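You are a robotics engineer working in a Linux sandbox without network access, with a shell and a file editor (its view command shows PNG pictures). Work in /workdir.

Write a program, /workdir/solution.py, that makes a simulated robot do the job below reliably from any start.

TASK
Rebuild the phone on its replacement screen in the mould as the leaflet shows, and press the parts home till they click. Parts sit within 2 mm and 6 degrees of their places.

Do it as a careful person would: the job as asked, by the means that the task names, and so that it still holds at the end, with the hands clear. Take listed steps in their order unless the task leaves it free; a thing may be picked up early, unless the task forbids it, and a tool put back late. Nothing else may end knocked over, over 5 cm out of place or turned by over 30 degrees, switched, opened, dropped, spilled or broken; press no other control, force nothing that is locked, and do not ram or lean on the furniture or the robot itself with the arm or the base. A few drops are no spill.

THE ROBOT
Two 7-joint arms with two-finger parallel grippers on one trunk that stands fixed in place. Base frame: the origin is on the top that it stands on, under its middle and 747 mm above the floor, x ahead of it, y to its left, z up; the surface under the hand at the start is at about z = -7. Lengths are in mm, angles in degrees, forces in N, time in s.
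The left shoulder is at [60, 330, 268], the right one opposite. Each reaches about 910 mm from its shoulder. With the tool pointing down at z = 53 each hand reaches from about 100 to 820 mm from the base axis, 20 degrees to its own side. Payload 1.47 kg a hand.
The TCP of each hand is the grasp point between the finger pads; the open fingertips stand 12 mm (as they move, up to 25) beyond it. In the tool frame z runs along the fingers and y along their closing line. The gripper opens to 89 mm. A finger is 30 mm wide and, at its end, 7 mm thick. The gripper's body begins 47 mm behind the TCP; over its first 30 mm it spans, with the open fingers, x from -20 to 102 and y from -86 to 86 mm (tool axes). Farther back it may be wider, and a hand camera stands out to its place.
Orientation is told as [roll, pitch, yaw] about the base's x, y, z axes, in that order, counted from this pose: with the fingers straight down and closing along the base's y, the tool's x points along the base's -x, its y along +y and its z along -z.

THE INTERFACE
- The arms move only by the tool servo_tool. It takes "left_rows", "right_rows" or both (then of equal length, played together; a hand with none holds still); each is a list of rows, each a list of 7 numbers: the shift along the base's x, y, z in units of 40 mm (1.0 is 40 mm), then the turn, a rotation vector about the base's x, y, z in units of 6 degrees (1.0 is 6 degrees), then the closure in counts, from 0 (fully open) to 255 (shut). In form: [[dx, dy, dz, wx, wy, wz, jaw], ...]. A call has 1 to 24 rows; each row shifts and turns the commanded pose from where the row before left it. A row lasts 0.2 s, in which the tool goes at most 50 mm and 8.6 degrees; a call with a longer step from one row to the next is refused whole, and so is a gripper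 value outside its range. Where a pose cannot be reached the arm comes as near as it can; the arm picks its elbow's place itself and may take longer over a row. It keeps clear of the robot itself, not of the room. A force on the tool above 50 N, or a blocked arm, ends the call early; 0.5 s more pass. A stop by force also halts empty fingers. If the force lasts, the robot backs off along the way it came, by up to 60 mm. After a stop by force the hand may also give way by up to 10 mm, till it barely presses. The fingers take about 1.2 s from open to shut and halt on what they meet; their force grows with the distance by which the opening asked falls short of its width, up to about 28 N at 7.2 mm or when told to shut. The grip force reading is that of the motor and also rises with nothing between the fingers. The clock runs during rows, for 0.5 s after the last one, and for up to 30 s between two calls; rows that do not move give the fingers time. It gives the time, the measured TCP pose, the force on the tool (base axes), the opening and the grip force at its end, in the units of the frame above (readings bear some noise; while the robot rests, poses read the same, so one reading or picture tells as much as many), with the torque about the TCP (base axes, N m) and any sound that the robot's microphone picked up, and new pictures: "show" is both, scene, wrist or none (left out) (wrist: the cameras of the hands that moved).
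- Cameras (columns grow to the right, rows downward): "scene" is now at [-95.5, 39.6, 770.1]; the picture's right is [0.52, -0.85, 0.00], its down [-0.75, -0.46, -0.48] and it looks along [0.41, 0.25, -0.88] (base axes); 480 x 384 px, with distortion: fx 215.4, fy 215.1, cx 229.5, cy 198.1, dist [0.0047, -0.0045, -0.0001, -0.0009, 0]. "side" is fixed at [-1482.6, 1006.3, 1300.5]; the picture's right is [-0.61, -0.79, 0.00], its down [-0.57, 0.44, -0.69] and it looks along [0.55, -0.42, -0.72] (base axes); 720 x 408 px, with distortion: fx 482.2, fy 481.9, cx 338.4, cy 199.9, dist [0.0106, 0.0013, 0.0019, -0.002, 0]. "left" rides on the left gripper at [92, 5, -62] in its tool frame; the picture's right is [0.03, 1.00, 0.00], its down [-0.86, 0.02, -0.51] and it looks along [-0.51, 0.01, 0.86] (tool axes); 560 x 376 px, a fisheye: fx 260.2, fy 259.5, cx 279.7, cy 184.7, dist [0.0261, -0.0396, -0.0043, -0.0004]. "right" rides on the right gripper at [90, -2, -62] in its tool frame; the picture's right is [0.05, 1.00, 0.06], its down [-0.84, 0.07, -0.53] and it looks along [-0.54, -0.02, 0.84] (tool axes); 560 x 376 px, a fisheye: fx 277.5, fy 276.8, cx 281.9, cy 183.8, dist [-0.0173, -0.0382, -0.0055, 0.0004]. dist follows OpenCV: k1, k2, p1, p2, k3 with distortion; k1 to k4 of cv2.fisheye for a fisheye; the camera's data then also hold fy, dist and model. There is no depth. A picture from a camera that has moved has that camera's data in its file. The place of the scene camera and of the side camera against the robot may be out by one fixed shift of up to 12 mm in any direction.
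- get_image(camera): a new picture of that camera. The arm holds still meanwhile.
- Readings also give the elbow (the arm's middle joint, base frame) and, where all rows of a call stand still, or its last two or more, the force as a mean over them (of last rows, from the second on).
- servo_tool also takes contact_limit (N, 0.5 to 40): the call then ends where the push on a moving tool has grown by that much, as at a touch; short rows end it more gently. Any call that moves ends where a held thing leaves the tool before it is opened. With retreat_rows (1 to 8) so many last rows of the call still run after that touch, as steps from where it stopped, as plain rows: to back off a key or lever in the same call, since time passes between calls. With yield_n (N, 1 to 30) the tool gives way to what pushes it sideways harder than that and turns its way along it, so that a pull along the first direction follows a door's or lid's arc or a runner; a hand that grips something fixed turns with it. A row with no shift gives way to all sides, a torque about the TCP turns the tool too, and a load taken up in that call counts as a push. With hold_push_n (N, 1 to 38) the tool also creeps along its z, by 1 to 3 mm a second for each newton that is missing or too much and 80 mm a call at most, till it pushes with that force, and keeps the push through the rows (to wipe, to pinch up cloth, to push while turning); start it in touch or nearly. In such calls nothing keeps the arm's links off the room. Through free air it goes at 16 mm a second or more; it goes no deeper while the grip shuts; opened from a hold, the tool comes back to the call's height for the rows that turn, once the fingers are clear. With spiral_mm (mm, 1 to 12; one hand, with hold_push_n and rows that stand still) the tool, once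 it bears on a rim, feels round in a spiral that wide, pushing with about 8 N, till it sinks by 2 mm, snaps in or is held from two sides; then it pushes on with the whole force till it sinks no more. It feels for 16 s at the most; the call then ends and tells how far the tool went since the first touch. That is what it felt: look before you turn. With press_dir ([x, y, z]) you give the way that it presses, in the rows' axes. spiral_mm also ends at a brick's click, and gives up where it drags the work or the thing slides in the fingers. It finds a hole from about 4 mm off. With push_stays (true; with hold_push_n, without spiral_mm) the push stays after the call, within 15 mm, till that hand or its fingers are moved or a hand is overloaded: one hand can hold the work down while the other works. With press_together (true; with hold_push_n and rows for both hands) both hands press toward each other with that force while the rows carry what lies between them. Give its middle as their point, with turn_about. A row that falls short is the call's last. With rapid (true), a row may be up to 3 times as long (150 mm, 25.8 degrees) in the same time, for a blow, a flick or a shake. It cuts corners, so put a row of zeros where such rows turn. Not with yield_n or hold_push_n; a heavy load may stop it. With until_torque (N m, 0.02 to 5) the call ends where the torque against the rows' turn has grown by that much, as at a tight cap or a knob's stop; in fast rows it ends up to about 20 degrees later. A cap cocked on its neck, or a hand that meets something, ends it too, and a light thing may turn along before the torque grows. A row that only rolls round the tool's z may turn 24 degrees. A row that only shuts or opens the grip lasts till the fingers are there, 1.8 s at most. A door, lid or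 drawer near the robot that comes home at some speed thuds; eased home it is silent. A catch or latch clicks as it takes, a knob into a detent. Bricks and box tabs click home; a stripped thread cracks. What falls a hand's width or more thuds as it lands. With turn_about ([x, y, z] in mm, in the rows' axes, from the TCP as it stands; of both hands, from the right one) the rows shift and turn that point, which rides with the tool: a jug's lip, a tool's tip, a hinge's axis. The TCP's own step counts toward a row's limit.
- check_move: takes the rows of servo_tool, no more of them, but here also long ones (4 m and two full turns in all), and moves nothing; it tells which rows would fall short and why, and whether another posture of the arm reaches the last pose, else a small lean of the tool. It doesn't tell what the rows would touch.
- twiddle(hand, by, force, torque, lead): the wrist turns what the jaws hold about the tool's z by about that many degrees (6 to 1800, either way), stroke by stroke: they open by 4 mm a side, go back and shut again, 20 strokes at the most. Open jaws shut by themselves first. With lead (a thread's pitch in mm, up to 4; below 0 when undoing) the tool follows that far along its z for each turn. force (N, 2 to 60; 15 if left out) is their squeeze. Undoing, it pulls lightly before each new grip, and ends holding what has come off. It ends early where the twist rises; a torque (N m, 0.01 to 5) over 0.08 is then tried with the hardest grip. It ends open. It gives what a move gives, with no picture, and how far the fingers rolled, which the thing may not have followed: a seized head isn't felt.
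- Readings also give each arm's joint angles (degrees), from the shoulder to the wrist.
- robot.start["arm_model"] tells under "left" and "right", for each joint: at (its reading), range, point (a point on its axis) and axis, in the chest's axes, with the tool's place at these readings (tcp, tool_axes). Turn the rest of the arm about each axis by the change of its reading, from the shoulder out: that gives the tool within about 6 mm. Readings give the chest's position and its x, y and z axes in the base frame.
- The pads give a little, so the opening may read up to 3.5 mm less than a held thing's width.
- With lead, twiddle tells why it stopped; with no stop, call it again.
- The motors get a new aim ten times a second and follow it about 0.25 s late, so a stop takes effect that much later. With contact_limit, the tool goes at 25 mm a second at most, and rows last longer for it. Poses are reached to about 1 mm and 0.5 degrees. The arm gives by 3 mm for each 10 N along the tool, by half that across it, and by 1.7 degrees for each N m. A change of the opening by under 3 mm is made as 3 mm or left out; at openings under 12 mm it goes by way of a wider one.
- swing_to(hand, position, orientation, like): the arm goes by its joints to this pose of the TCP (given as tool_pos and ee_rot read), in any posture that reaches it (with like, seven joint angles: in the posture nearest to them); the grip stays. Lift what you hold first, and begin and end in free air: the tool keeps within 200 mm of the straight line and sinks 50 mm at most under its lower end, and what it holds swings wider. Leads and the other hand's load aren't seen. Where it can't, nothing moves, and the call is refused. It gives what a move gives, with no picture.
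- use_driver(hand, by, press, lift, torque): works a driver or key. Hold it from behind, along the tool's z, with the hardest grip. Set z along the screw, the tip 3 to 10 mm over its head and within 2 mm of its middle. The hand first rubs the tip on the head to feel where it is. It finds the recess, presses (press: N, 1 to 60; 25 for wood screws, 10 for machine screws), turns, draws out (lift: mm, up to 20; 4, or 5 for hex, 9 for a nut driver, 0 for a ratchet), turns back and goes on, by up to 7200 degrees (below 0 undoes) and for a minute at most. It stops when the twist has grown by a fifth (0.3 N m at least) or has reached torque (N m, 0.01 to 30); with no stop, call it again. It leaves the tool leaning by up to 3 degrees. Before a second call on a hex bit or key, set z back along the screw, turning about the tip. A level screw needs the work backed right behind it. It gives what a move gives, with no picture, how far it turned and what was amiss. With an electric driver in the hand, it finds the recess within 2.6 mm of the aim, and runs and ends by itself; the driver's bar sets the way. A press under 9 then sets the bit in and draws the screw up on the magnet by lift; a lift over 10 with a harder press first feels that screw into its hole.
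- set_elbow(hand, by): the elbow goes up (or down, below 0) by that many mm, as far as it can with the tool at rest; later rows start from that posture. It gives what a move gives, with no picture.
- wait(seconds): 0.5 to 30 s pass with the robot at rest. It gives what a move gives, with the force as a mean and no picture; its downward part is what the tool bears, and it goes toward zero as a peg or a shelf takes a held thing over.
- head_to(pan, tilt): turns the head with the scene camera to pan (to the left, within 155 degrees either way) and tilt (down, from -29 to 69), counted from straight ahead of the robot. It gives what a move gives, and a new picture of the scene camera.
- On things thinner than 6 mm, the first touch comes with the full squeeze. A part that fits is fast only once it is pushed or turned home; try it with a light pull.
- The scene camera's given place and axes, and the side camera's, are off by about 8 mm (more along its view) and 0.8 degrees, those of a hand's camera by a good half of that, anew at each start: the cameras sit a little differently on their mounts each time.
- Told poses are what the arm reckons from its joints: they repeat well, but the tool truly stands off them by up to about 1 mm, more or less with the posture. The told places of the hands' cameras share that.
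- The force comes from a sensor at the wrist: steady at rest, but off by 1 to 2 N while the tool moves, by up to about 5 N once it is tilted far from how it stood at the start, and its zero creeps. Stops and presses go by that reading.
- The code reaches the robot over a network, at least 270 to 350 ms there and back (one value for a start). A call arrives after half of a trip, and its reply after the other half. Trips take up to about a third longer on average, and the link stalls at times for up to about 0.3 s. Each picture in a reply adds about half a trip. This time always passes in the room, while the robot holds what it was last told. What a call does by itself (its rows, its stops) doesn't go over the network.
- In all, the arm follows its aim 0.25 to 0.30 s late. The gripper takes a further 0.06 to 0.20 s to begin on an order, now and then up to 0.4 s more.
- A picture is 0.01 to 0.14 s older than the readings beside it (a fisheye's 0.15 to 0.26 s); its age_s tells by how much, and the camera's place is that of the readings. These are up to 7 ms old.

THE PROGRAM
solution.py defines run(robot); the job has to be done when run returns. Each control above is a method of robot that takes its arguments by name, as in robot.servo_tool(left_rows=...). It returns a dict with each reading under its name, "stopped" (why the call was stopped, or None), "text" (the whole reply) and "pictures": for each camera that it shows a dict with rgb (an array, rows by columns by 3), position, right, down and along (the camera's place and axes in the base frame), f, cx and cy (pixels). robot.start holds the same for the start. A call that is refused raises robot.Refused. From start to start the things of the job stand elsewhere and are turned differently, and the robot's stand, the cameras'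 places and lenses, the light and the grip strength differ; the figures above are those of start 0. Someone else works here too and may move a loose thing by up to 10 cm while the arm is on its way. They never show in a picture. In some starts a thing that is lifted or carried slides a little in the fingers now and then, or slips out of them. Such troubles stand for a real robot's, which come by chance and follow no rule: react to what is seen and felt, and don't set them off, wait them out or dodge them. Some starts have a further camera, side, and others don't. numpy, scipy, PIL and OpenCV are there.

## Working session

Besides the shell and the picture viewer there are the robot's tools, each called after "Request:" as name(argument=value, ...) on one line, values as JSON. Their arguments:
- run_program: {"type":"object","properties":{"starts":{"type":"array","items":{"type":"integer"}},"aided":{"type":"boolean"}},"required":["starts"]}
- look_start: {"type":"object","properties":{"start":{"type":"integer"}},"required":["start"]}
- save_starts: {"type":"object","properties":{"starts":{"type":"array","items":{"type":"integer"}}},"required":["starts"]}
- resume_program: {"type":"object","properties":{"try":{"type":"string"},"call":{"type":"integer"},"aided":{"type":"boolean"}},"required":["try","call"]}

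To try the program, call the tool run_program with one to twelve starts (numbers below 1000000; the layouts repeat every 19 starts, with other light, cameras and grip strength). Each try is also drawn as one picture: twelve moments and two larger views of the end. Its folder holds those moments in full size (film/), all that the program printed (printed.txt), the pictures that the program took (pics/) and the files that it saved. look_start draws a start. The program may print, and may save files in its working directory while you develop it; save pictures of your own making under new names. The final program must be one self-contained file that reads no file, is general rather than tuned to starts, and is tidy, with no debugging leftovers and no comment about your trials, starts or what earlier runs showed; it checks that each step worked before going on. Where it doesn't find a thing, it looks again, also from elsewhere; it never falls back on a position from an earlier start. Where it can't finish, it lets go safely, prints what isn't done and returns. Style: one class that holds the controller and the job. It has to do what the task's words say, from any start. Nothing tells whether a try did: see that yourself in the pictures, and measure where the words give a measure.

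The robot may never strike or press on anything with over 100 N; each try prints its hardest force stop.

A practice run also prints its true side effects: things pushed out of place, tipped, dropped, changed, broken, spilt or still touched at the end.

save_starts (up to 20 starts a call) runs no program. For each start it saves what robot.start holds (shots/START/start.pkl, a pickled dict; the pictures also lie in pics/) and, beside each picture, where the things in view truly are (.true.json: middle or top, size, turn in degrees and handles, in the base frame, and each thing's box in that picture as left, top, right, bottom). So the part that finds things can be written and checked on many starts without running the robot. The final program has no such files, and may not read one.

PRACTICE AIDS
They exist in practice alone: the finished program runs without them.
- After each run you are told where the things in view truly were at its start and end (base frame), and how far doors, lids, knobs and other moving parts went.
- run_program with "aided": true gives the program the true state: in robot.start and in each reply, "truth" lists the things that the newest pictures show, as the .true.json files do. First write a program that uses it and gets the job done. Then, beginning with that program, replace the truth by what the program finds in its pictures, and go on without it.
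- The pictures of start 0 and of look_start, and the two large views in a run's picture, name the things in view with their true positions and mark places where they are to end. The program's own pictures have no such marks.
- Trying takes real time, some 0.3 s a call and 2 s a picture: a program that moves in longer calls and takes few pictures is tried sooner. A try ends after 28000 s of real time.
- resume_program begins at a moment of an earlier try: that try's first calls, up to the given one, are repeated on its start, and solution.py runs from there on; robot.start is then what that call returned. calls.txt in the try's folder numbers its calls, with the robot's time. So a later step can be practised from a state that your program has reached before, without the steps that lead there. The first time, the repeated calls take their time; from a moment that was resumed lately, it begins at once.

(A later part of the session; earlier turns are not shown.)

```bash
cd /workdir && cat src/p4*.py src/p5*.py
```

```text
    # ---- Arms ----

    def tool(self, hand):
        """The measured pose of a TCP; its axes are those of the base when the fingers point down at yaw 0."""
        axes = Rotation.from_euler("xyz", self.reading[hand + "_ee_rot"], degrees=True).as_matrix()
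        return pose_at(self.reading[hand + "_tool_pos"], axes=axes)

    def opening(self, hand):
        return float(self.reading[hand + "_gripper_width"])

    def force(self, hand):
        return np.array(self.reading[hand + "_force"], float)

    def joints(self, hand):
        return np.array(self.reading[hand + "_joint angles"], float)

    def shoulder(self, hand):
        return np.array(self.robot.start["arm_model"][hand]["point"][0][:2], float)

    def polar(self, hand, position):
        """The distance and the bearing of a place from a shoulder."""
        x, y = np.asarray(position)[:2] - self.shoulder(hand)
        return float(np.hypot(x, y)), float(np.degrees(np.arctan2(y, x)))

    def around(self, hand, distance, bearing, z):
        return np.r_[self.shoulder(hand) + distance * turn([0, 0, bearing])[:2, 0], z]

    def wrist_for(self, hand, pose):
        """The angle of the last joint that a pose takes with the elbow up, counted like a yaw."""
        return wrap(yaw_of(pose) - self.polar(hand, pose[:3, 3])[1] + 180)

    def wrist_now(self, hand):
        joint = SIDE[hand] * self.joints(hand)[6]
        return joint + wrap(self.wrist_for(hand, self.aim[hand]) - joint)

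    def note(self, reply):
        """Keeps the readings of a reply, and the sounds of clips that take or let go."""
        self.reading = reply
        self.clip_sounds += re.findall("snap|click|pop", str(reply.get("heard")))
        for line in reply["text"].split("\n"):  # DEV
            if not line.startswith(("left_", "right_", "chest", "head", "clock", "stops so far")) and "joints allow" not in line and "as much as was asked" not in line:  # DEV
                print("     |", reply["clock"], line.replace("the force on the tool changed by as much as was asked; the commanded pose now lies on the row's line, as far along as the tool got", "touch")[:260])  # DEV
        return reply

    def rows_to(self, hand, poses):
        rows, last = [], self.aim[hand]
        for pose in poses:
            spin = Rotation.from_matrix(pose[:3, :3] @ last[:3, :3].T).as_rotvec(degrees=True)
            rows.append([float(v) for v in np.r_[(pose[:3, 3] - last[:3, 3]) / 40, spin / 6]] + [self.jaw[hand]])
            last = pose
        return rows

    def play(self, hand, poses, show=None, **options):
        """Takes a hand through poses, one a row. Tells whether it got to the last."""
        for first in range(0, len(poses), 24):
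            chunk = poses[first:first + 24]
            if show and first + 24 >= len(poses):
                options["show"] = show
            reply = self.note(self.robot.servo_tool(**{hand + "_rows": self.rows_to(hand, chunk)}, **options))
            self.aim[hand] = chunk[-1].copy()
            short = "out of reach" in reply["text"] and np.abs(between(chunk[-1], self.tool(hand))).max() > 1.5
            if reply["stopped"] or short:
                self.aim[hand] = self.tool(hand)
                return False
        return True

    @staticmethod
    def line(start, end, stride):
        """Poses that lead straight from one pose to another."""
        twist = between(start, end)
        count = int(max(np.linalg.norm(twist[:3]) / stride, np.linalg.norm(twist[3:]) / min(8.0, stride))) + 1
        return [moved(start, twist * k / count) for k in range(1, count + 1)]

    def wrist_room(self, hand, wrist, margin=0.0):
        """The nearest place to a given one where a wrist has room beside both arms' bases."""
        for arm, nearest in ((OTHER[hand], NEAREST_OTHER), (hand, NEAREST)):
            distance, bearing = self.polar(arm, wrist)
            wrist = self.around(arm, max(distance, nearest + margin), bearing, wrist[2])
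        return wrist

    def leaned_in_reach(self, hand, pose, margin=1.0):
        """A pose leaned about its fingertips away from an arm's base, as far as the wrist needs there."""
        pivot = carry(pose, (0, 0, -22))
        for _ in range(3):
            wrist = carry(pose, (0, 0, WRIST_HEIGHT))
            axis = np.cross(unit(wrist - pivot), unit(self.wrist_room(hand, wrist, margin) - pivot))
            pose = pose_at(pivot, axes=turn(np.degrees(axis))) @ pose_at(-pivot) @ pose
        return pose

    def crossing(self, hand, start, end, wrist, stride):
        """Poses from one pose to another that keep off the arms' bases and the stop of the last joint."""
        bearings = [self.polar(hand, pose[:3, 3])[1] for pose in (start, end)]
        yaws = yaw_of(start) + np.array([0, bearings[1] - bearings[0] + self.wrist_for(hand, end) - wrist])
        track = np.linspace(*[np.r_[carry(pose, (0, 0, WRIST_HEIGHT))[:2], pose[2, 3], yaw,
                                    between(pose_at(pose[:3, 3], yaw), pose)[3:]]
                              for pose, yaw in zip((start, end), yaws)], 101)
        track[:, :3] = [self.wrist_room(hand, place) for place in track[:, :3]]
        steps = np.diff(track, axis=0)
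        effort = np.r_[0, np.cumsum(np.maximum(np.linalg.norm(steps[:, :3], axis=1) / stride
                                               + np.linalg.norm(steps[:, 4:], axis=1) * 4 / stride,
                                               np.linalg.norm(steps[:, 3:], axis=1) / 7.5) + 1e-9)]
        marks = np.linspace(0, effort[-1], int(effort[-1]) + 2)[1:-1]
        poses = []
        for row in np.array([np.interp(marks, effort, column) for column in track.T]).T:
            axes = turn([0, 0, row[3]]) @ turn(row[4:])
            poses.append(pose_at(row[:3] - WRIST_HEIGHT * axes[:, 2] * (1, 1, 0), axes=axes))
        return poses + self.line(poses[-1] if poses else start, end, 1.05 * stride)

    def route(self, hand, goal, height, start=None, stride=40.0):
        """Poses that lead up to a height if need be, across and down to a goal."""
        wrist = self.wrist_now(hand) if start is None else self.wrist_for(hand, start)
        start = self.aim[hand] if start is None else start
        above_start, above_goal = start.copy(), goal.copy()
        above_start[2, 3], above_goal[2, 3] = max(start[2, 3], height), max(goal[2, 3], height)
        poses = self.line(start, above_start, 20.0) if start[2, 3] < height else []
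        poses += self.crossing(hand, above_start, above_goal, wrist, stride)
        return poses + ([above_goal] + self.line(above_goal, goal, 15.0) if goal[2, 3] < height else [])

    def can_go(self, hand, poses):
        """Asks the arm whether it can go to a pose over the work, and from there straight through some more."""
        there = self.route(hand, poses[0], 0)
        reply = self.robot.check_move(**{hand + "_rows": self.rows_to(hand, there[::len(there) // 8 + 1] + poses)})
        return "would fall short" not in reply["text"]

    def back_off(self, hand):
        """Takes a hand up and away from an arm's base, where the robot holds it back for being too near."""
        free = self.leaned_in_reach(hand, raised(self.aim[hand], 3), 25.0)
        poses = self.line(self.aim[hand], free, 3.0) + self.line(free, raised(free, 30), 5.0)
        if not self.play(hand, poses, contact_limit=15.0):
            position = self.aim[hand][:3, 3]
            outward = unit(position[:2] - self.shoulder(self.nearer_hand(position)))
            free = pose_at((*50 * outward, 30)) @ self.aim[hand]
            self.play(hand, self.line(self.aim[hand], free, 5.0), contact_limit=8.0)

    def swing(self, hand, pose):
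        """Takes an arm by its joints to a pose, with the elbow up."""
        bearing = self.polar(hand, pose[:3, 3])[1]
        like = [-SIDE[hand] * bearing, -15, 0, 140, 0, 55, SIDE[hand] * self.wrist_for(hand, pose)]
        try:
            self.note(self.robot.swing_to(hand=hand, position=[float(v) for v in pose[:3, 3]],
                                          orientation=[0.0, 0.0, yaw_of(pose)], like=[float(v) for v in like]))
        except self.robot.Refused as refusal:
            print("swing refused", refusal)  # DEV
            return False
        self.aim[hand] = self.tool(hand) if self.reading["stopped"] else pose.copy()
        return not self.reading["stopped"]

    def jaws(self, hand, opening):
        jaw = int(round(255 * (1 - opening / FULL_OPENING)))
        if jaw != self.jaw[hand]:
            self.jaw[hand] = jaw
            self.play(hand, [self.aim[hand]] * 2)

    def feel(self, hand, goal, stride=1.0):
        """Moves a hand slowly toward a pose. Tells whether it touched something on the way."""
        self.play(hand, self.line(self.aim[hand], goal, stride) + [goal] * 2, contact_limit=2.0)
        if not self.reading["stopped"] and np.abs(between(goal, self.tool(hand))).max() > 2.5:
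            self.aim[hand] = self.tool(hand)
            raise RuntimeError(f"the {hand} hand does not get to its place")
        return bool(self.reading["stopped"])

    def travel(self, hand, goal, show=None):
        """Takes an empty hand over the work to a pose and lets it come to rest. Tells whether it got there."""
        pad = self.mould[hand][2, 3]
        height = pad + (150 if self.aim[hand][2, 3] > pad + 250 else 47)
        arrived = self.play(hand, self.route(hand, goal, height) + [goal] * (4 if show else 2), show)
        if self.reading["stopped"]:
            raise RuntimeError(f"the {hand} hand was stopped: {self.reading['stopped']}")
        if not arrived:
            self.back_off(hand)
        self.drift.append((hand[0], *(self.tool(hand) - self.aim[hand])[:3, 3].round(1).tolist()))  # DEV
        self.trim(hand)
        return arrived

    def trim(self, hand):
        """Draws the reckoned aim toward the pose of a hand at rest in free air, as sums of rows drift."""
        self.aim[hand] = moved(self.aim[hand], between(self.aim[hand], self.tool(hand)) / 2)

    def shot(self, hand):
        return self.make_shot(hand, self.reading["pictures"][hand], self.tool(hand), self.opening(hand))

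    def look(self, hand, goal):
        """A picture from a pose, or from as near to it as the arm gets."""
        if not self.travel(hand, goal, show="wrist"):
            self.play(hand, [self.aim[hand]] * 4, show="wrist")
        return self.shot(hand)

    def on_table(self, points):
        """Places in the mould's axes: x runs along the table, and y back toward the leaflet and the wall."""
        return carry(np.linalg.inv(self.mould[self.working]), points)

    def strain(self, hand, pose):
        """How awkward a pose is for an arm; infinite where it is out of reach."""
        reach, room = (self.polar(arm, carry(pose, (0, 0, WRIST_HEIGHT)))[0] for arm in (hand, OTHER[hand]))
        wrist = abs(self.wrist_for(hand, pose))
        if not NEAREST < reach < FARTHEST or room < NEAREST_OTHER or wrist > 165 or tilt_of(pose) > TOPPLE + 1:
            return np.inf
        body = carry(pose, [(-120, 0, 60), (-60, 0, 60), (0, 25, 30), (0, -25, 30)])
        gap = min(self.polar(arm, point)[0] for arm in HANDS for point in body[1:])
        inward = np.degrees(pose[:2, 2] @ unit(self.shoulder(hand) - pose[:2, 3]))
        straight_wrist = inward - np.interp(reach, (350, 700), (9, 32))
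        excess = np.array([tilt_of(pose), straight_wrist, reach - 670, 120 - gap, wrist - 120,
                           self.on_table(body[0])[1] - 130])
        return float(np.maximum(excess, 0) @ (0.12, 0.5, 0.08, 0.2, 0.04, 0.02))

    def twist(self, hand):
        """How far the upper arm or the forearm is rolled away from the posture with the elbow up."""
        return np.abs(self.joints(hand)[[2, 4]] * (1, 0.6)).max()

    def raise_elbow(self, hand):
        """Brings an elbow that has drifted aside back up, so that it does not swing out into the room."""
        if self.twist(hand) > 25:
            with suppress(self.robot.Refused):
                self.note(self.robot.set_elbow(hand=hand, by=200))
                print("   elbow", hand, round(self.twist(hand)), between(self.aim[hand], self.tool(hand)).round(1))  # DEV

    def parking(self, hand, places):
        """The cost and the bearing of the best way to keep an arm clear of the other one's work at some places."""
        work = np.concatenate([np.linspace(self.shoulder(OTHER[hand]), place[:2], 8) for place in places])
        now = self.polar(hand, self.aim[hand][:3, 3])[1]
        options = []
        for bearing in SIDE[hand] * np.arange(-60, 111, 10):
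            gaps = np.array([np.linalg.norm(work - self.around(hand, distance, bearing, 0)[:2], axis=1).min()
                             for distance in (300, -85)])
            x, y, _ = self.on_table([self.around(hand, 300, angle, 0) for angle in np.linspace(now, bearing, 10)]).T
            excess = np.r_[(300, 220) - gaps, y.max() - max(200, y[0] + 1), abs(x[-1]) - 520, abs(bearing - now)]
            options.append((np.maximum(excess, 0) @ (1 / 15, 1 / 30, 1 / 3, 1 / 100, 1 / 1000), bearing))
        return min(options)

    def park(self, hand, bearing=None):
        """Lifts a hand high over the work, draws it in with its elbow up, and feels its way round to a bearing."""
        self.raise_elbow(hand)
        now = SIDE[hand] * max(SIDE[hand] * self.polar(hand, self.aim[hand][:3, 3])[1], -60)
        wrist = float(np.clip(self.wrist_now(hand), -80, 80))
        low, high, aside = (pose_at(self.around(hand, 300, angle, z), angle + 180 + wrist)
                            for angle, z in ((now, 370), (now, 470), (now if bearing is None else bearing, 470)))
        for _ in range(3):
            height = self.aim[hand][2, 3]
            if height < 350 and not self.play(hand, self.route(hand, low, min(height + 40, 370))):
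                self.back_off(hand)
        if np.abs(between(self.aim[hand], high)).max() > 5:
            self.play(hand, self.route(hand, high, 0) + [high] * 2)
        if self.twist(hand) > 35:
            self.swing(hand, high)
        if np.abs(between(self.aim[hand], aside)).max() > 5:
            self.play(hand, self.route(hand, aside, 0), contact_limit=15.0)
            if self.reading["stopped"]:
                self.play(hand, self.route(hand, high, 0, stride=10.0)[:4])

    def make_room(self, hand, places):
        """Parks the other arm away from where a hand is going to work."""
        self.working = hand
        self.park(OTHER[hand], self.parking(OTHER[hand], places)[1])
        self.raise_elbow(hand)
        if self.twist(hand) > 55:
            self.park(hand)

    # ---- Finding things ----

    def record(self, tag, name, shots, **more):  # DEV
        import pickle  # DEV
        hand = shots[0].camera  # DEV
        self.records.append(dict(tag=tag, name=name, hand=hand, mount=self.mount[hand].copy(), scale=self.scale, gain=self.gain[hand].copy(), clock=self.reading["clock"], mould=self.mould.get(hand), phone=self.phone.copy(), seated=list(self.seated), truth=self.reading.get("truth"),  # DEV
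< truncated lines 265-375 >
...10)

    def in_row(self, name, pose, heading):
        """How well, from 0 to 1, a place for one of the small parts lines up with the others along a heading."""
        others = [stand[:3, 3] for other, stand in self.stands.items() if other not in (name, *SHELLS)]
        along, across, _ = np.abs((np.reshape(others, (-1, 3)) - pose[:3, 3]) @ turn([0, 0, heading])).T
        return min(np.sum(np.clip(1.2 - across / 15, 0, 1) * (along < 220)) / 2.5, 1) * (name not in SHELLS)

    def survey(self):
        """Looks over the rests on both sides of the mould, and notes where each part lies."""
        peaks = {name: [] for name in ORDER}

        def best(name):
            return max((peak.score for peak in peaks[name]), default=0)

        for x, y in ((-370, 0), (-200, 0), (200, 0), (370, 0), (340, -70), (210, -70), (-210, -70), (-340, -70)):
            if y and min(map(best, ORDER)) > 0.7:
                break
            shot, page = self.overview(x, y), self.album[-1]
            self.record("survey", None, [shot], centre=page.centre)  # DEV
            for name in ORDER:
                if best(name) < 0.88:
                    peaks[name] += self.search(shot, name, page.centre, page.radius, 3)
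        self.note_stands({name: found for name, found in peaks.items() if best(name) > 0.4})
        print("survey", self.row_heading, {n: (round(best(n), 2), *self.places[n][:2, 3].round().astype(int).tolist(), round(yaw_of(self.places[n]))) for n in self.places})  # DEV

    def note_stands(self, peaks):
        """Chooses a place for each part among those that look like it; the small parts stand in rows."""
        self.stands = {name: max(found, key=lambda peak: peak.score).pose for name, found in peaks.items()}
        votes = [sum(self.in_row(*stand, heading) for stand in self.stands.items()) for heading in range(180)]
        self.row_heading = np.argmax(sum(np.roll(votes, step) for step in range(-4, 5)))
        for name, found in peaks.items():
            place = max(found, key=lambda peak: peak.score + 0.2 * self.in_row(name, peak.pose, self.row_heading)).pose
            self.places[name] = self.stands[name] = place
            self.trails[name], self.last_seen[name] = [place[:3, 3]], len(self.album)

    def backdrop(self, hand, pose):
        """What lies under a part that is at the mould."""
        if np.linalg.norm(pose[:3, 3] - self.mould[hand][:3, 3]) < 150:
            return self.model("mould", *self.seated), self.mould[hand] @ self.phone
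        return None

    def seat(self, hand, name):
        """Where a part is let go: in its place or, unless it lies the right way up, where it will tip over."""
        phone = self.mould[hand] @ self.phone
        if not self.roll[name]:
            return phone @ pose_at(np.multiply(SEATS[name], self.scale))
        if self.roll[name] == 90:
            return phone @ pose_at((0, 0, PHONE), axes=turn([0, -TOPPLE, 0]))
        brinks = [self.mould[hand] @ pose_at(np.r_[np.multiply(BRINK, sides), POST + 0.5] * self.scale, 90)
                  for sides in ((-1, -1), (1, -1), (-1, 1), (1, 1))]
        return max(brinks, key=lambda brink: min(240, *(self.polar(arm, brink[:3, 3])[0] for arm in HANDS)))

    def each_way_up(self, name):
        """Sets a part's model on each of the faces in turn that the part may have landed on."""
        for self.roll[name] in ROLLS.get(name, (0,)) if self.carried[name] or self.misses[name] else (0,):
            yield self.model(name)

    def shows_colour(self, shots, name, pose):
        """Tells whether the middle of a small part is coloured, as it is on the top alone."""
        top = self.model(name).corners[:, 2].max()
        points = carry(pose, lattice((-1, -1, top), (1, 1, top), (3, 3, 1)))[None]
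        return any(np.ptp(self.sample(shot, points)[0].mean((0, 1))) > 22 for shot in shots)

    def measure_phone(self, hand, shots):
        """Measures the mould anew, and where the phone lies in its play."""
        built = self.model("mould", *self.seated)
        whole = self.fit(shots, built, self.mould[hand], (1, 1, 0.3, 0.01, 0.01, 0.5), (3, 2))
        if whole.likeness < LIKE:
            print("   mould unlike", round(whole.likeness, 2))  # DEV
            return
        self.mould[hand] = whole.pose
        if "frame" in self.seated and len(shots) > 1:
            phone = self.fit(shots, self.model(*self.seated), whole.pose @ self.phone,
                             (0.7, 0.7, 0.01, 0.01, 0.01, 0.7), (2, 1), (self.model("mould"), whole.pose))
            if phone.visible > 0.4 and phone.likeness > LIKE:
                self.phone = np.linalg.inv(whole.pose) @ phone.pose

    def settle_fit(self, shots, name, guess, spread, backdrop, tilt=(12, 12)):
        """Fits a part at the slope of a guess, or at another slope where that matches clearly better."""
        model = self.model(name)
        levels = (3, 2, 1) if np.ptp(model.corners[:, :2], axis=0).min() > 15 else (2, 1)
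        level = self.fit(shots, model, guess, (*spread[:3], 0.01, 0.01, spread[3]), levels, backdrop)
        sloping = self.fit(shots, model, guess, (*spread[:3], *tilt, spread[3]), (2, 1), backdrop, start=level.pose)
        return sloping if sloping.likeness > level.likeness + 0.02 else level

    def headings(self, name, pose):
        """A pose found from above, and its reverse for a part on its side, which looks the same both ways."""
        return [pose, pose @ pose_at((0, 0, 0), 180)][:1 + (self.roll[name] == 90)]

    def pick_out(self, shots, name, guess, backdrop):
        """Matches of a part anywhere near a guess in two pictures, at any height."""
        model, matches, coarse = self.model(name), [], 2 if name in POCKETED else 3
        pad = self.mould[shots[0].camera][2, 3]
        for shot, other in (shots, shots[::-1]):
            eye = self.eye(shot)[:3, 3]
            for peak in self.search(shot, name, guess[:3, 3], 30, 2):
                ray = peak.pose[:3, 3] - eye
                poses = [pose_at(eye + ray * (pad + z - eye[2]) / ray[2], yaw_of(heading))
                         for z in np.arange(MAT, HOVER, 3.0) for heading in self.headings(name, peak.pose)]
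                pose = max(poses, key=lambda pose: self.compare(other, model, pose, coarse).likeness)
                matches.append(self.settle_fit(shots, name, pose, (4, 4, 4, 12), backdrop))
        return matches

    def pale_level(self, shot, centre):
        """The brightness that parts a rest's dark top from its pale pedestals, round a place in a picture."""
        seen, clear = self.sample(shot, centre + lattice((-40, -40, 0), (40, 40, 0), (21, 21, 1))[None], 2)
        greys = seen[(clear > 0) & (np.ptp(seen, axis=-1) < 15), 1]
        return 1.45 * np.clip(np.percentile(np.r_[greys, 50], 40), 50, 80) + 5

    def least_credit(self, hand, name):
        """How well a match has to fit; more is asked of the first sight of a part, above all off the pedestals."""
        if self.carried[name] or name in SHELLS:
            return LIKE
        return max(SURE + 0.12 * self.fallen(hand, name) - 0.03 * len(self.misses[name]), LIKE)

    def locate(self, hand, name):
        """Measures a part from close by. Gives its likeness, or 0 unless it is about where it was thought to be."""
        laid_in, last, roll = self.at_seat(hand, name), self.places.pop(name), self.roll[name]
        guess, middle = levelled(last), last[:3, 3]
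        self.make_room(hand, [middle, self.mould[hand][:3, 3]])
        shots = self.two_views(hand, middle)
        self.close_shots = [(shot, self.pale_level(shot, middle)) for shot in shots]
        if self.backdrop(hand, guess):
            self.measure_phone(hand, [self.without(shot, name, guess) for shot in shots])
        backdrop, matches = self.backdrop(hand, guess), []
        for model in self.each_way_up(name):
            body = model.boxes[0].mean(0) * (1, 1, 0) * self.scale
            guesses = [guess, guess @ pose_at(body, model.symmetry / 2) @ pose_at(-body)] + [last] * (tilt_of(last) > 6)
            matches += [self.settle_fit(shots, name, pose, (4, 4, 4, 15), backdrop) for pose in guesses]
        if max(match.credit - 0.15 * bool(match.roll) for match in matches) < VERY_LIKE:
            matches += [match for _ in self.each_way_up(name) for match in self.pick_out(shots, name, guess, backdrop)]
        for match in matches:
            self.roll[name] = match.roll
            match.credit -= self.look_alike(name, match.pose)
            if match.credit > LIKE and name in POCKETED and match.roll != 90:
                match.credit -= 0.25 * (self.shows_colour(shots, name, match.pose) == bool(match.roll))
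            if match.credit > LIKE and match.roll:
                match.credit -= self.seen_before(hand, name, match)
            askew = laid_in and abs(wrap(yaw_of(match.pose) - yaw_of(guess), self.model(name).symmetry)) > 25
            match.score = match.credit - apart(match.pose[:3, 3], middle) / 300 - 0.05 * bool(match.roll) - 0.15 * askew
        best = max(matches, key=lambda match: match.score)
        print(" locate", name, hand, best.roll or "", {r: round(max(m.credit for m in matches if m.roll == r), 2) for r in {m.roll for m in matches}}, len(matches), "off guess", between(guess, best.pose).round(1), "z", round(best.pose[2, 3] - self.mould[hand][2, 3], 2))  # DEV
        self.record("locate", name, shots, guess=guess, pose=best.pose, likeness=best.likeness, roll=best.roll)  # DEV
        self.roll[name], self.matches = best.roll, matches  # DEV
        self.places[name], self.roll[name] = best.pose, best.roll
        if best.credit < self.least_credit(hand, name):
            self.misses[name].append(middle)
            self.places[name], self.roll[name] = last, roll
            if len(self.misses[name]) > 1:
                del self.places[name]
            return 0.0
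        self.carried[name] |= self.fallen(hand, name)
        if not self.carried[name]:
            self.stands[name] = best.pose
            self.rest_rise = (best.pose[2, 3] - self.mould[hand][2, 3] - PEDESTAL) * (name not in SHELLS)
        for page in self.album:
            page.handled.append((name, best.pose))
        return best.credit * (apart(best.pose[:3, 3], middle) < 25)

    def old_shot(self, page):
        """The picture on a page of the album, less the parts that have been handled since."""
        shot = self.make_shot(page.hand, page.picture, page.tool, page.opening)
        for name, pose in page.handled:
            shot = self.without(shot, name, pose, 2.5)
        return shot

    def look_alike(self, name, pose):
        """What speaks against a match at a bare pedestal, sunk in an empty pocket or buried under the phone."""
        if any(self.carried[other] and apart(stand[:3, 3], pose[:3, 3]) < 8 for other, stand in self.stands.items()):
            return (0.4 if self.roll[name] else 0.2) * (name not in SHELLS)
        x, y, z = self.on_table(pose[:3, 3])
        lowest = SEATS["battery"][2] - 0.7 if self.roll[name] else -2.5
        return 0.4 * bool(abs(x) < 60 and abs(y) < 28 and z < lowest)

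    def seen_before(self, hand, name, match, earlier=None):
        """What speaks against a match for a lost part: that the same was there to be seen before the loss."""
        middle = match.pose[:3, 3]
        pages = [page for page in self.album[:self.last_seen[name]] if apart(page.centre, middle) < page.radius]
        if not (self.carried[name] or match.roll) or not (earlier or pages):
            return 0.0
        before = self.fit([earlier or self.old_shot(pages[-1])], self.model(name), match.pose,
                          (2, 2, 0.01, 0.01, 0.01, 3), (2, 1), self.backdrop(hand, match.pose))
        return max(before.likeness * np.sqrt(before.visible) - match.likeness + 0.35, 0)

    def second_looks(self, name):
        """Pictures of where a lost part may be, each with its page and, if there is one, the same view before."""
        pages = self.album[:self.last_seen[name]]
        numbers = []
        for point in self.trails[name]:
            numbers += [k for k, page in enumerate(pages) if apart(page.centre, point) < page.radius - 10][:-3:-1]
        numbers += [k for k, page in enumerate(pages) if page.radius > 150][:4]
        for page in (pages[k] for k in dict.fromkeys(numbers)):
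            self.make_room(page.hand, [page.centre])
            self.jaws(page.hand, np.clip(page.opening, 0, FULL_OPENING))
            yield self.look(page.hand, page.tool), page, self.old_shot(page)
        for x, y in product(range(-450, 451, 150), (-90, 60)):
            yield self.overview(x, y), self.album[-1], None

    def sightings(self, name, shot, page, earlier):
        """Where a picture seems to show a lost part: a score, a pose and a roll for each place."""
        mould = self.mould[page.hand][:3, 3]
        for model in self.each_way_up(name):
            peaks = self.search(shot, name, np.r_[page.centre[:2], mould[2] + TRAY], page.radius, 4, earlier)
            if apart(page.centre, mould) < page.radius + 40:
                peaks += self.search(shot, name, mould + (0, 0, PHONE), 70, 2, earlier)
            for peak in peaks:
                match = max((self.settle_fit([shot], name, pose, (4, 4, 4, 12), self.backdrop(page.hand, pose))
                             for pose in self.headings(name, peak.pose)), key=lambda match: match.credit)
                doubts = bool(model.roll) + 2 * sum(apart(miss, match.pose[:3, 3]) < 20 for miss in self.misses[name])
                astray = min((apart(point, match.pose[:3, 3]) for point in self.trails[name]), default=0)
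                score = match.credit + peak.bonus - 0.1 * doubts - min(astray / 1000, 0.2)
                if not self.carried[name] and match.credit > LIKE:
                    score += 0.3 * self.in_row(name, match.pose, self.row_heading)
                if score > 0.3:
                    score -= self.look_alike(name, match.pose) + self.seen_before(page.hand, name, match, earlier)
                    yield score, match.pose, model.roll

    def look_round(self, name):
        """Looks for a lost part back along its way and then all over the mat, less choosy with each picture."""
        best = (0.3, None, 0)
        for count, (shot, page, earlier) in enumerate(self.second_looks(name)):
            best = max([best, *self.sightings(name, shot, page, earlier)], key=lambda sighting: sighting[0])
            self.record("again", name, [shot] + [earlier] * bool(earlier), centre=page.centre, radius=page.radius, pose=best[1], handled=list(page.handled))  # DEV
            if best[0] > 0.97 - 0.02 * count:
                break
        if best[1] is None:
            raise LookupError(f"the {name} was not found")
        print("   sighting", count, round(best[0], 2), best[1][:3, 3].round(), best[2])  # DEV
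        self.places[name], self.roll[name] = best[1:]
```

```bash
cd /workdir && sed -n 232,325p src/p6_job.py
```

```text
                step = turn([0, 0, bearing]) @ (distance, 0, 0)
                goal = place[:3, 3] + step
                blocked = [np.mean(self.clutter(hand, name, points) > 0)
                           for points in (body + step / 2, body + step, room + step)]
                cost = (effort + np.dot(blocked, (30, 30, 10)) + apart(goal, self.wrist_room(hand, goal)) / 10
                        + (distance + apart(goal, self.seat(hand, name)[:3, 3])) / 50)
                options.append((cost, key, pose_at(step) @ place))
        _, key, goal = min(options, key=lambda option: option[0])
        self.tried.append(key)
        return goal

    # ---- Handling a part ----

    def offset(self, hand, name):
        """How a part lies against its seat: a shift and a rotation vector in the seat's axes."""
        step = np.linalg.inv(self.seat(hand, name)) @ self.places[name]
        yaw = yaw_of(step)
        return between(np.eye(4), step @ pose_at((0, 0, 0), wrap(yaw, self.model(name).symmetry) - yaw))

    def at_seat(self, hand, name):
        """Tells whether a part lies so near its seat that it can be slid home."""
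        offset, slack = self.offset(hand, name), 4 if name in POCKETED else 7
        return (not self.roll[name] and np.hypot(*offset[:2]) < slack
                and max(abs(offset[5]), np.hypot(*offset[3:5])) < 25)

    def lying(self, hand, name):
        """The pose of a part; at its seat, that one of its like poses which is nearest to the seat's."""
        return moved(self.seat(hand, name), self.offset(hand, name)) if self.at_seat(hand, name) else self.places[name]

    def close_on(self, hand, width):
        """Closes the fingers gently on a part; at full speed they would ride up over a thin edge."""
        for gap in (width + 1.3, width - 2.0) if width > 15 else (0,):
            self.jaws(hand, gap)

    def pick(self, hand, name, way):
        """Takes a part up, and gives the tool's pose in the part's axes."""
        place, fallen = way.take @ np.linalg.inv(way.grip), self.fallen(hand, name)
        opening = max(way.width + 8, 15.0)
        self.tried += way.keys
        self.jaws(hand, opening)
        above = self.over(hand, way.take, opening, HOVER if place[2, 3] < self.mould[hand][2, 3] else CARRY + 9)
        shot = self.look(hand, above)
        match = self.fit([shot], self.model(name), place, (0.5, 0.5, 0.01, 0.01, 0.01, 0.5), (2, 1),
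                         self.backdrop(hand, place))
        print("  last look", round(match.likeness, 2), round(match.visible, 2), between(place, match.pose).round(2)[[0, 1, 5]], end=" ")  # DEV
        self.record("pre", name, [shot], guess=place, pose=match.pose, likeness=match.likeness)  # DEV
        if match.likeness < 0.3 or np.abs(between(place, match.pose)).max() > 2.5:
            raise RuntimeError(f"the {name} is no longer seen where it was")
        deeper = 0.3 * self.overhangs(hand, name, way.take, way.width)
        rest, bottom = self.force(hand), raised(way.take, -1.5 * fallen - deeper)
        beneath, beside = (self.neighbours(hand, name, points).max()
                           for points in (self.pad_edges(bottom, way.width), self.fingertips(bottom, opening)))
        if fallen and beneath > beside + 1.5:
            bottom = raised(bottom, beneath - 0.5)
        touched = self.feel(hand, raised(way.take, 7), 3.0) or self.feel(hand, bottom)
        if not touched and self.tool(hand)[2, 3] > bottom[2, 3] + 0.45:
            touched = self.feel(hand, raised(bottom, -0.5))
        if touched and self.tool(hand)[2, 3] - way.take[2, 3] > max(6, self.model(name).corners[:, 2].max()):
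            raise RuntimeError(f"something is in the way of the {name}")
        if touched and self.lies_thin(hand, name):
            self.play(hand, [self.pushed(hand, self.tool(hand), 1.0)] * 2)
        self.close_on(hand, way.width)
        if not touched and self.opening(hand) > way.width + 1.2:
            print("regrip", self.opening(hand), end=" ")  # DEV
            self.jaws(hand, opening)
            self.play(hand, [raised(self.aim[hand], max(GRIPS[name][0][4], 1.2) + deeper)] * 3)
            self.close_on(hand, way.width)
        slip, self.carried[name] = between(way.take, self.tool(hand)), True
        print("grip", touched, slip.round(2)[:3], round(way.width, 1), self.opening(hand), self.force(hand), end=" ")  # DEV
        lifted, snagged = raised(self.tool(hand), 6), rest[2] - 1.8
        if self.play(hand, self.line(self.aim[hand], lifted, 3.0) + [lifted] * 2) and self.force(hand)[2] > snagged:
            self.jaws(hand, 0)
        print("lifted", self.opening(hand), (self.force(hand) - rest).round(1))  # DEV
        if self.jaw[hand] < 255 or self.force(hand)[2] < snagged or abs(self.opening(hand) - way.width) > 2.5:
            if self.opening(hand) > 3:
                down = raised(lifted, -6)
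                self.play(hand, self.line(self.aim[hand], down, 1.5) + [down] * 2, contact_limit=7.0)
            self.let_go(hand)
            raise RuntimeError(f"the fingers missed the {name}")
        return moved(way.grip, slip * (1, 0, 1, 0, 1, 0))

    def bring(self, hand, name, grip, width):
        """Carries a part low over the work till it hangs over its seat, and takes a picture of it there."""
        put, held = self.release_pose(hand, name, grip, width)[0], np.linalg.inv(grip)
        load = carry(held, self.model(name).corners * self.scale)
        start, end, hover = (self.over(hand, pose, width, height, load)
                             for pose, height in ((self.aim[hand], CARRY), (put, CARRY), (put, HOVER)))
        poses = self.line(self.aim[hand], start, 6.0) + [start]
        poses += self.crossing(hand, start, end, self.wrist_now(hand), 25.0) + [end] + self.line(end, hover, 4.0)
        arrived = self.play(hand, poses + [hover] * 4, show="wrist")
        reached = np.argmin([apart(pose[:3, 3], self.tool(hand)[:3, 3]) for pose in poses])
        self.trails[name] = [(pose @ held)[:3, 3] for pose in poses[reached::-1]]
        self.tried, self.attempts, self.misses[name], self.last_seen[name] = [], 0, [], len(self.album)
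        if not arrived or self.opening(hand) < width - 4:
```

```bash
cd /workdir && sed -n 1,122p src/p5_find.py
```

```text
    # ---- Finding things ----

    def record(self, tag, name, shots, **more):  # DEV
        import pickle  # DEV
        hand = shots[0].camera  # DEV
        self.records.append(dict(tag=tag, name=name, hand=hand, mount=self.mount[hand].copy(), scale=self.scale, gain=self.gain[hand].copy(), clock=self.reading["clock"], mould=self.mould.get(hand), phone=self.phone.copy(), seated=list(self.seated), truth=self.reading.get("truth"),  # DEV
                                 shots=[dict(lens={k: v for k, v in s.lens.items() if k != "rgb"}, tool=s.tool, opening=s.opening, total=int(s.lens["rgb"].sum())) for s in shots], **more))  # DEV
        pickle.dump(self.records, open("records.pkl", "wb"))  # DEV

    def view_pose(self, hand, target, wrist, height=55.0, offset=35.0):
        """A pose as near over a place as the arm gets, with the camera on the side that an angle of the wrist gives."""
        distance, bearing = self.polar(hand, target)
        yaw, z = bearing + 180 + wrist, max(target[2] + height, self.mould[hand][2, 3] + 48)
        position = self.around(hand, max(distance, NEAREST), bearing, z) + turn([0, 0, yaw]) @ (offset, 0, 0)
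        for arm, nearest, farthest in ((OTHER[hand], NEAREST_OTHER + 25, np.inf), (hand, NEAREST + 5, FARTHEST - 35)):
            distance, bearing = self.polar(arm, position)
            position = self.around(arm, np.clip(distance, nearest, farthest), bearing, z)
        return pose_at(position, yaw)

    def view(self, hand, target, wrist, height=55.0, offset=35.0):
        """A picture of a place from a height, which is kept in the album."""
        shot = self.look(hand, self.view_pose(hand, target, wrist, height, offset))
        self.album.append(SimpleNamespace(hand=hand, picture=shot.lens, tool=shot.tool, opening=shot.opening,
                                          centre=np.array(target), radius=45 + 0.7 * height, handled=[]))
        return shot

    def two_views(self, hand, target):
        """Pictures of a place from two sides, from which the fingers hide it least."""
        def behind_fingers(wrist):
            x, y, _ = carry(np.linalg.inv(self.view_pose(hand, target, wrist)), target)
            return max(x - max(abs(y) - 25, 0), 0)

        side = 1 if self.wrist_now(hand) > 0 else -1
        return [self.view(hand, target, min(way * np.array([80, 55, 105, 30, 130]), key=behind_fingers))
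                for way in (side, -side)]

    def nearer_hand(self, place):
        return min(HANDS, key=lambda hand: self.polar(hand, place)[0])

    def find_mould(self):
        """Finds the mould roughly with the head camera, turning the head and the arms aside if need be."""
        picture = self.robot.start["pictures"]["scene"]
        for pan, bearing in ((0, 10), (35, -20), (-35, 40), (0, 60), (None, None)):
            shot = self.make_shot("scene", picture)
            for peak in self.search(shot, "mould", np.array([280, 0, 15.0]), 520, 6):
                match = self.fit([shot], self.model("mould"), peak.pose, (20, 20, 0.01, 0.01, 0.01, 10), (1, 1))
                print("scene", match.pose[:3, 3].round(), round(yaw_of(match.pose)), round(match.likeness, 2))  # DEV
                if match.likeness > VERY_LIKE:
                    self.mould = {hand: match.pose.copy() for hand in HANDS}
                    return
            if pan is not None:
                for hand in HANDS:
                    self.park(hand, SIDE[hand] * bearing)
                picture = self.note(self.robot.head_to(pan=pan, tilt=62))["pictures"]["scene"]
        raise RuntimeError("the mould was not found")

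    def calibrate(self, hand):
        """Measures the mould, its size and the place of a hand's camera together, from all round and by touch."""
        model, centre = self.model("mould"), self.mould[hand][:3, 3].copy()
        self.make_room(hand, [centre])
        self.jaws(hand, FULL_OPENING)
        side = 1 if self.wrist_now(hand) > 0 else -1
        shots = [self.view(hand, centre, side * wrist, height, offset) for wrist, height, offset in
                 ((135, 110, 10), (85, 60, 30), (30, 130, 20), (-30, 60, 10), (-85, 100, 35), (-135, 60, 10))]
        self.mount[hand] = np.eye(4)
        sightings = []
        for shot in shots:
            guesses = [self.mould[hand]] + [peak.pose for peak in self.search(shot, "mould", centre, 60, 2)]
            match = max((self.fit([shot], model, guess, (10, 10, 10, 0.01, 0.01, 8), (6, 3)) for guess in guesses),
                        key=lambda match: match.likeness)
            sightings += [(shot.told[:3, :3], match.pose)] * (match.likeness > LIKE)
            print(round(match.likeness, 2), end=" ")  # DEV
        if len(sightings) < 2:
            raise RuntimeError(f"the {hand} hand does not see the mould")
        table = np.vstack([np.c_[np.eye(3), -axes] for axes, _ in sightings] + [0.1 * np.eye(3, 6, 3)])
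        places = np.concatenate([pose[:3, 3] for _, pose in sightings] + [np.zeros(3)])
        centre, shift = np.linalg.lstsq(table, places, rcond=None)[0].reshape(2, 3)
        self.mount[hand] = pose_at(shift)
        match = SimpleNamespace(pose=pose_at(centre, yaw_of(sum(pose for _, pose in sightings))))
        for levels in ((6, 4, 2), (1,)):
            match = self.fit(shots, model, match.pose, (12, 12, 12, 0.01, 0.01, 5), levels, calibrate=True, resize=True)
            for shot in shots:
                shot.clear = self.clear_pixels(shot)
        if match.likeness < LIKE:
            raise RuntimeError(f"the {hand} hand does not see the mould")
        self.mould[hand] = match.pose
        self.gain[hand] *= match.gain
        error = self.pad_height(hand) - match.pose[2, 3]
        self.mould[hand] = raised(match.pose, error)
        self.mount[hand][:3, 3] += shots[0].told[2, :3] * error
        print(self.mould[hand][:3, 3].round(2), round(yaw_of(match.pose), 2), between(np.eye(4), self.mount[hand]).round(2), round(self.scale, 4), round(match.likeness, 2))  # DEV
        self.record("cal", "mould", shots, pose=self.mould[hand])  # DEV

    def pad_height(self, hand):
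        """Feels how high the mould's pad is, or its plate where the pad is too near an arm's base."""
        spots = [(self.leaned_in_reach(hand, self.mould[hand] @ pose_at((0, y * self.scale, 50), yaw)), level)
                 for y, level in ((0, 0.0), (40, PLATE), (-40, PLATE)) for yaw in (0, 180)]
        above, level = min(spots, key=lambda spot: self.strain(hand, spot[0]) - spot[1] / 20)
        self.jaws(hand, 0)
        self.travel(hand, above)
        above = self.aim[hand]
        if not self.feel(hand, raised(above, level - 42), 2.0):
            raise RuntimeError(f"the {hand} hand does not feel the mould")
        self.play(hand, [raised(self.tool(hand), 4)] * 3)
        self.feel(hand, raised(self.aim[hand], -9), 0.7)
        height = self.fingertips(self.tool(hand), 0)[:, 2].min() - level * self.scale
        self.travel(hand, above)
        return height

    def overview(self, x, y, hand=None):
        """A picture from high over a spot on the table."""
        centre = carry(self.mould[self.working], (x, y, PEDESTAL))
        hand = hand or self.nearer_hand(centre)
        self.make_room(hand, [centre])
        self.jaws(hand, FULL_OPENING)
        wrist = 0 if self.polar(hand, centre)[0] < 250 else self.wrist_now(hand).clip(-80, 80)
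        return self.view(hand, centre, wrist, 170, -10)

    def in_row(self, name, pose, heading):
        """How well, from 0 to 1, a place for one of the small parts lines up with the others along a heading."""
        others = [stand[:3, 3] for other, stand in self.stands.items() if other not in (name, *SHELLS)]
```

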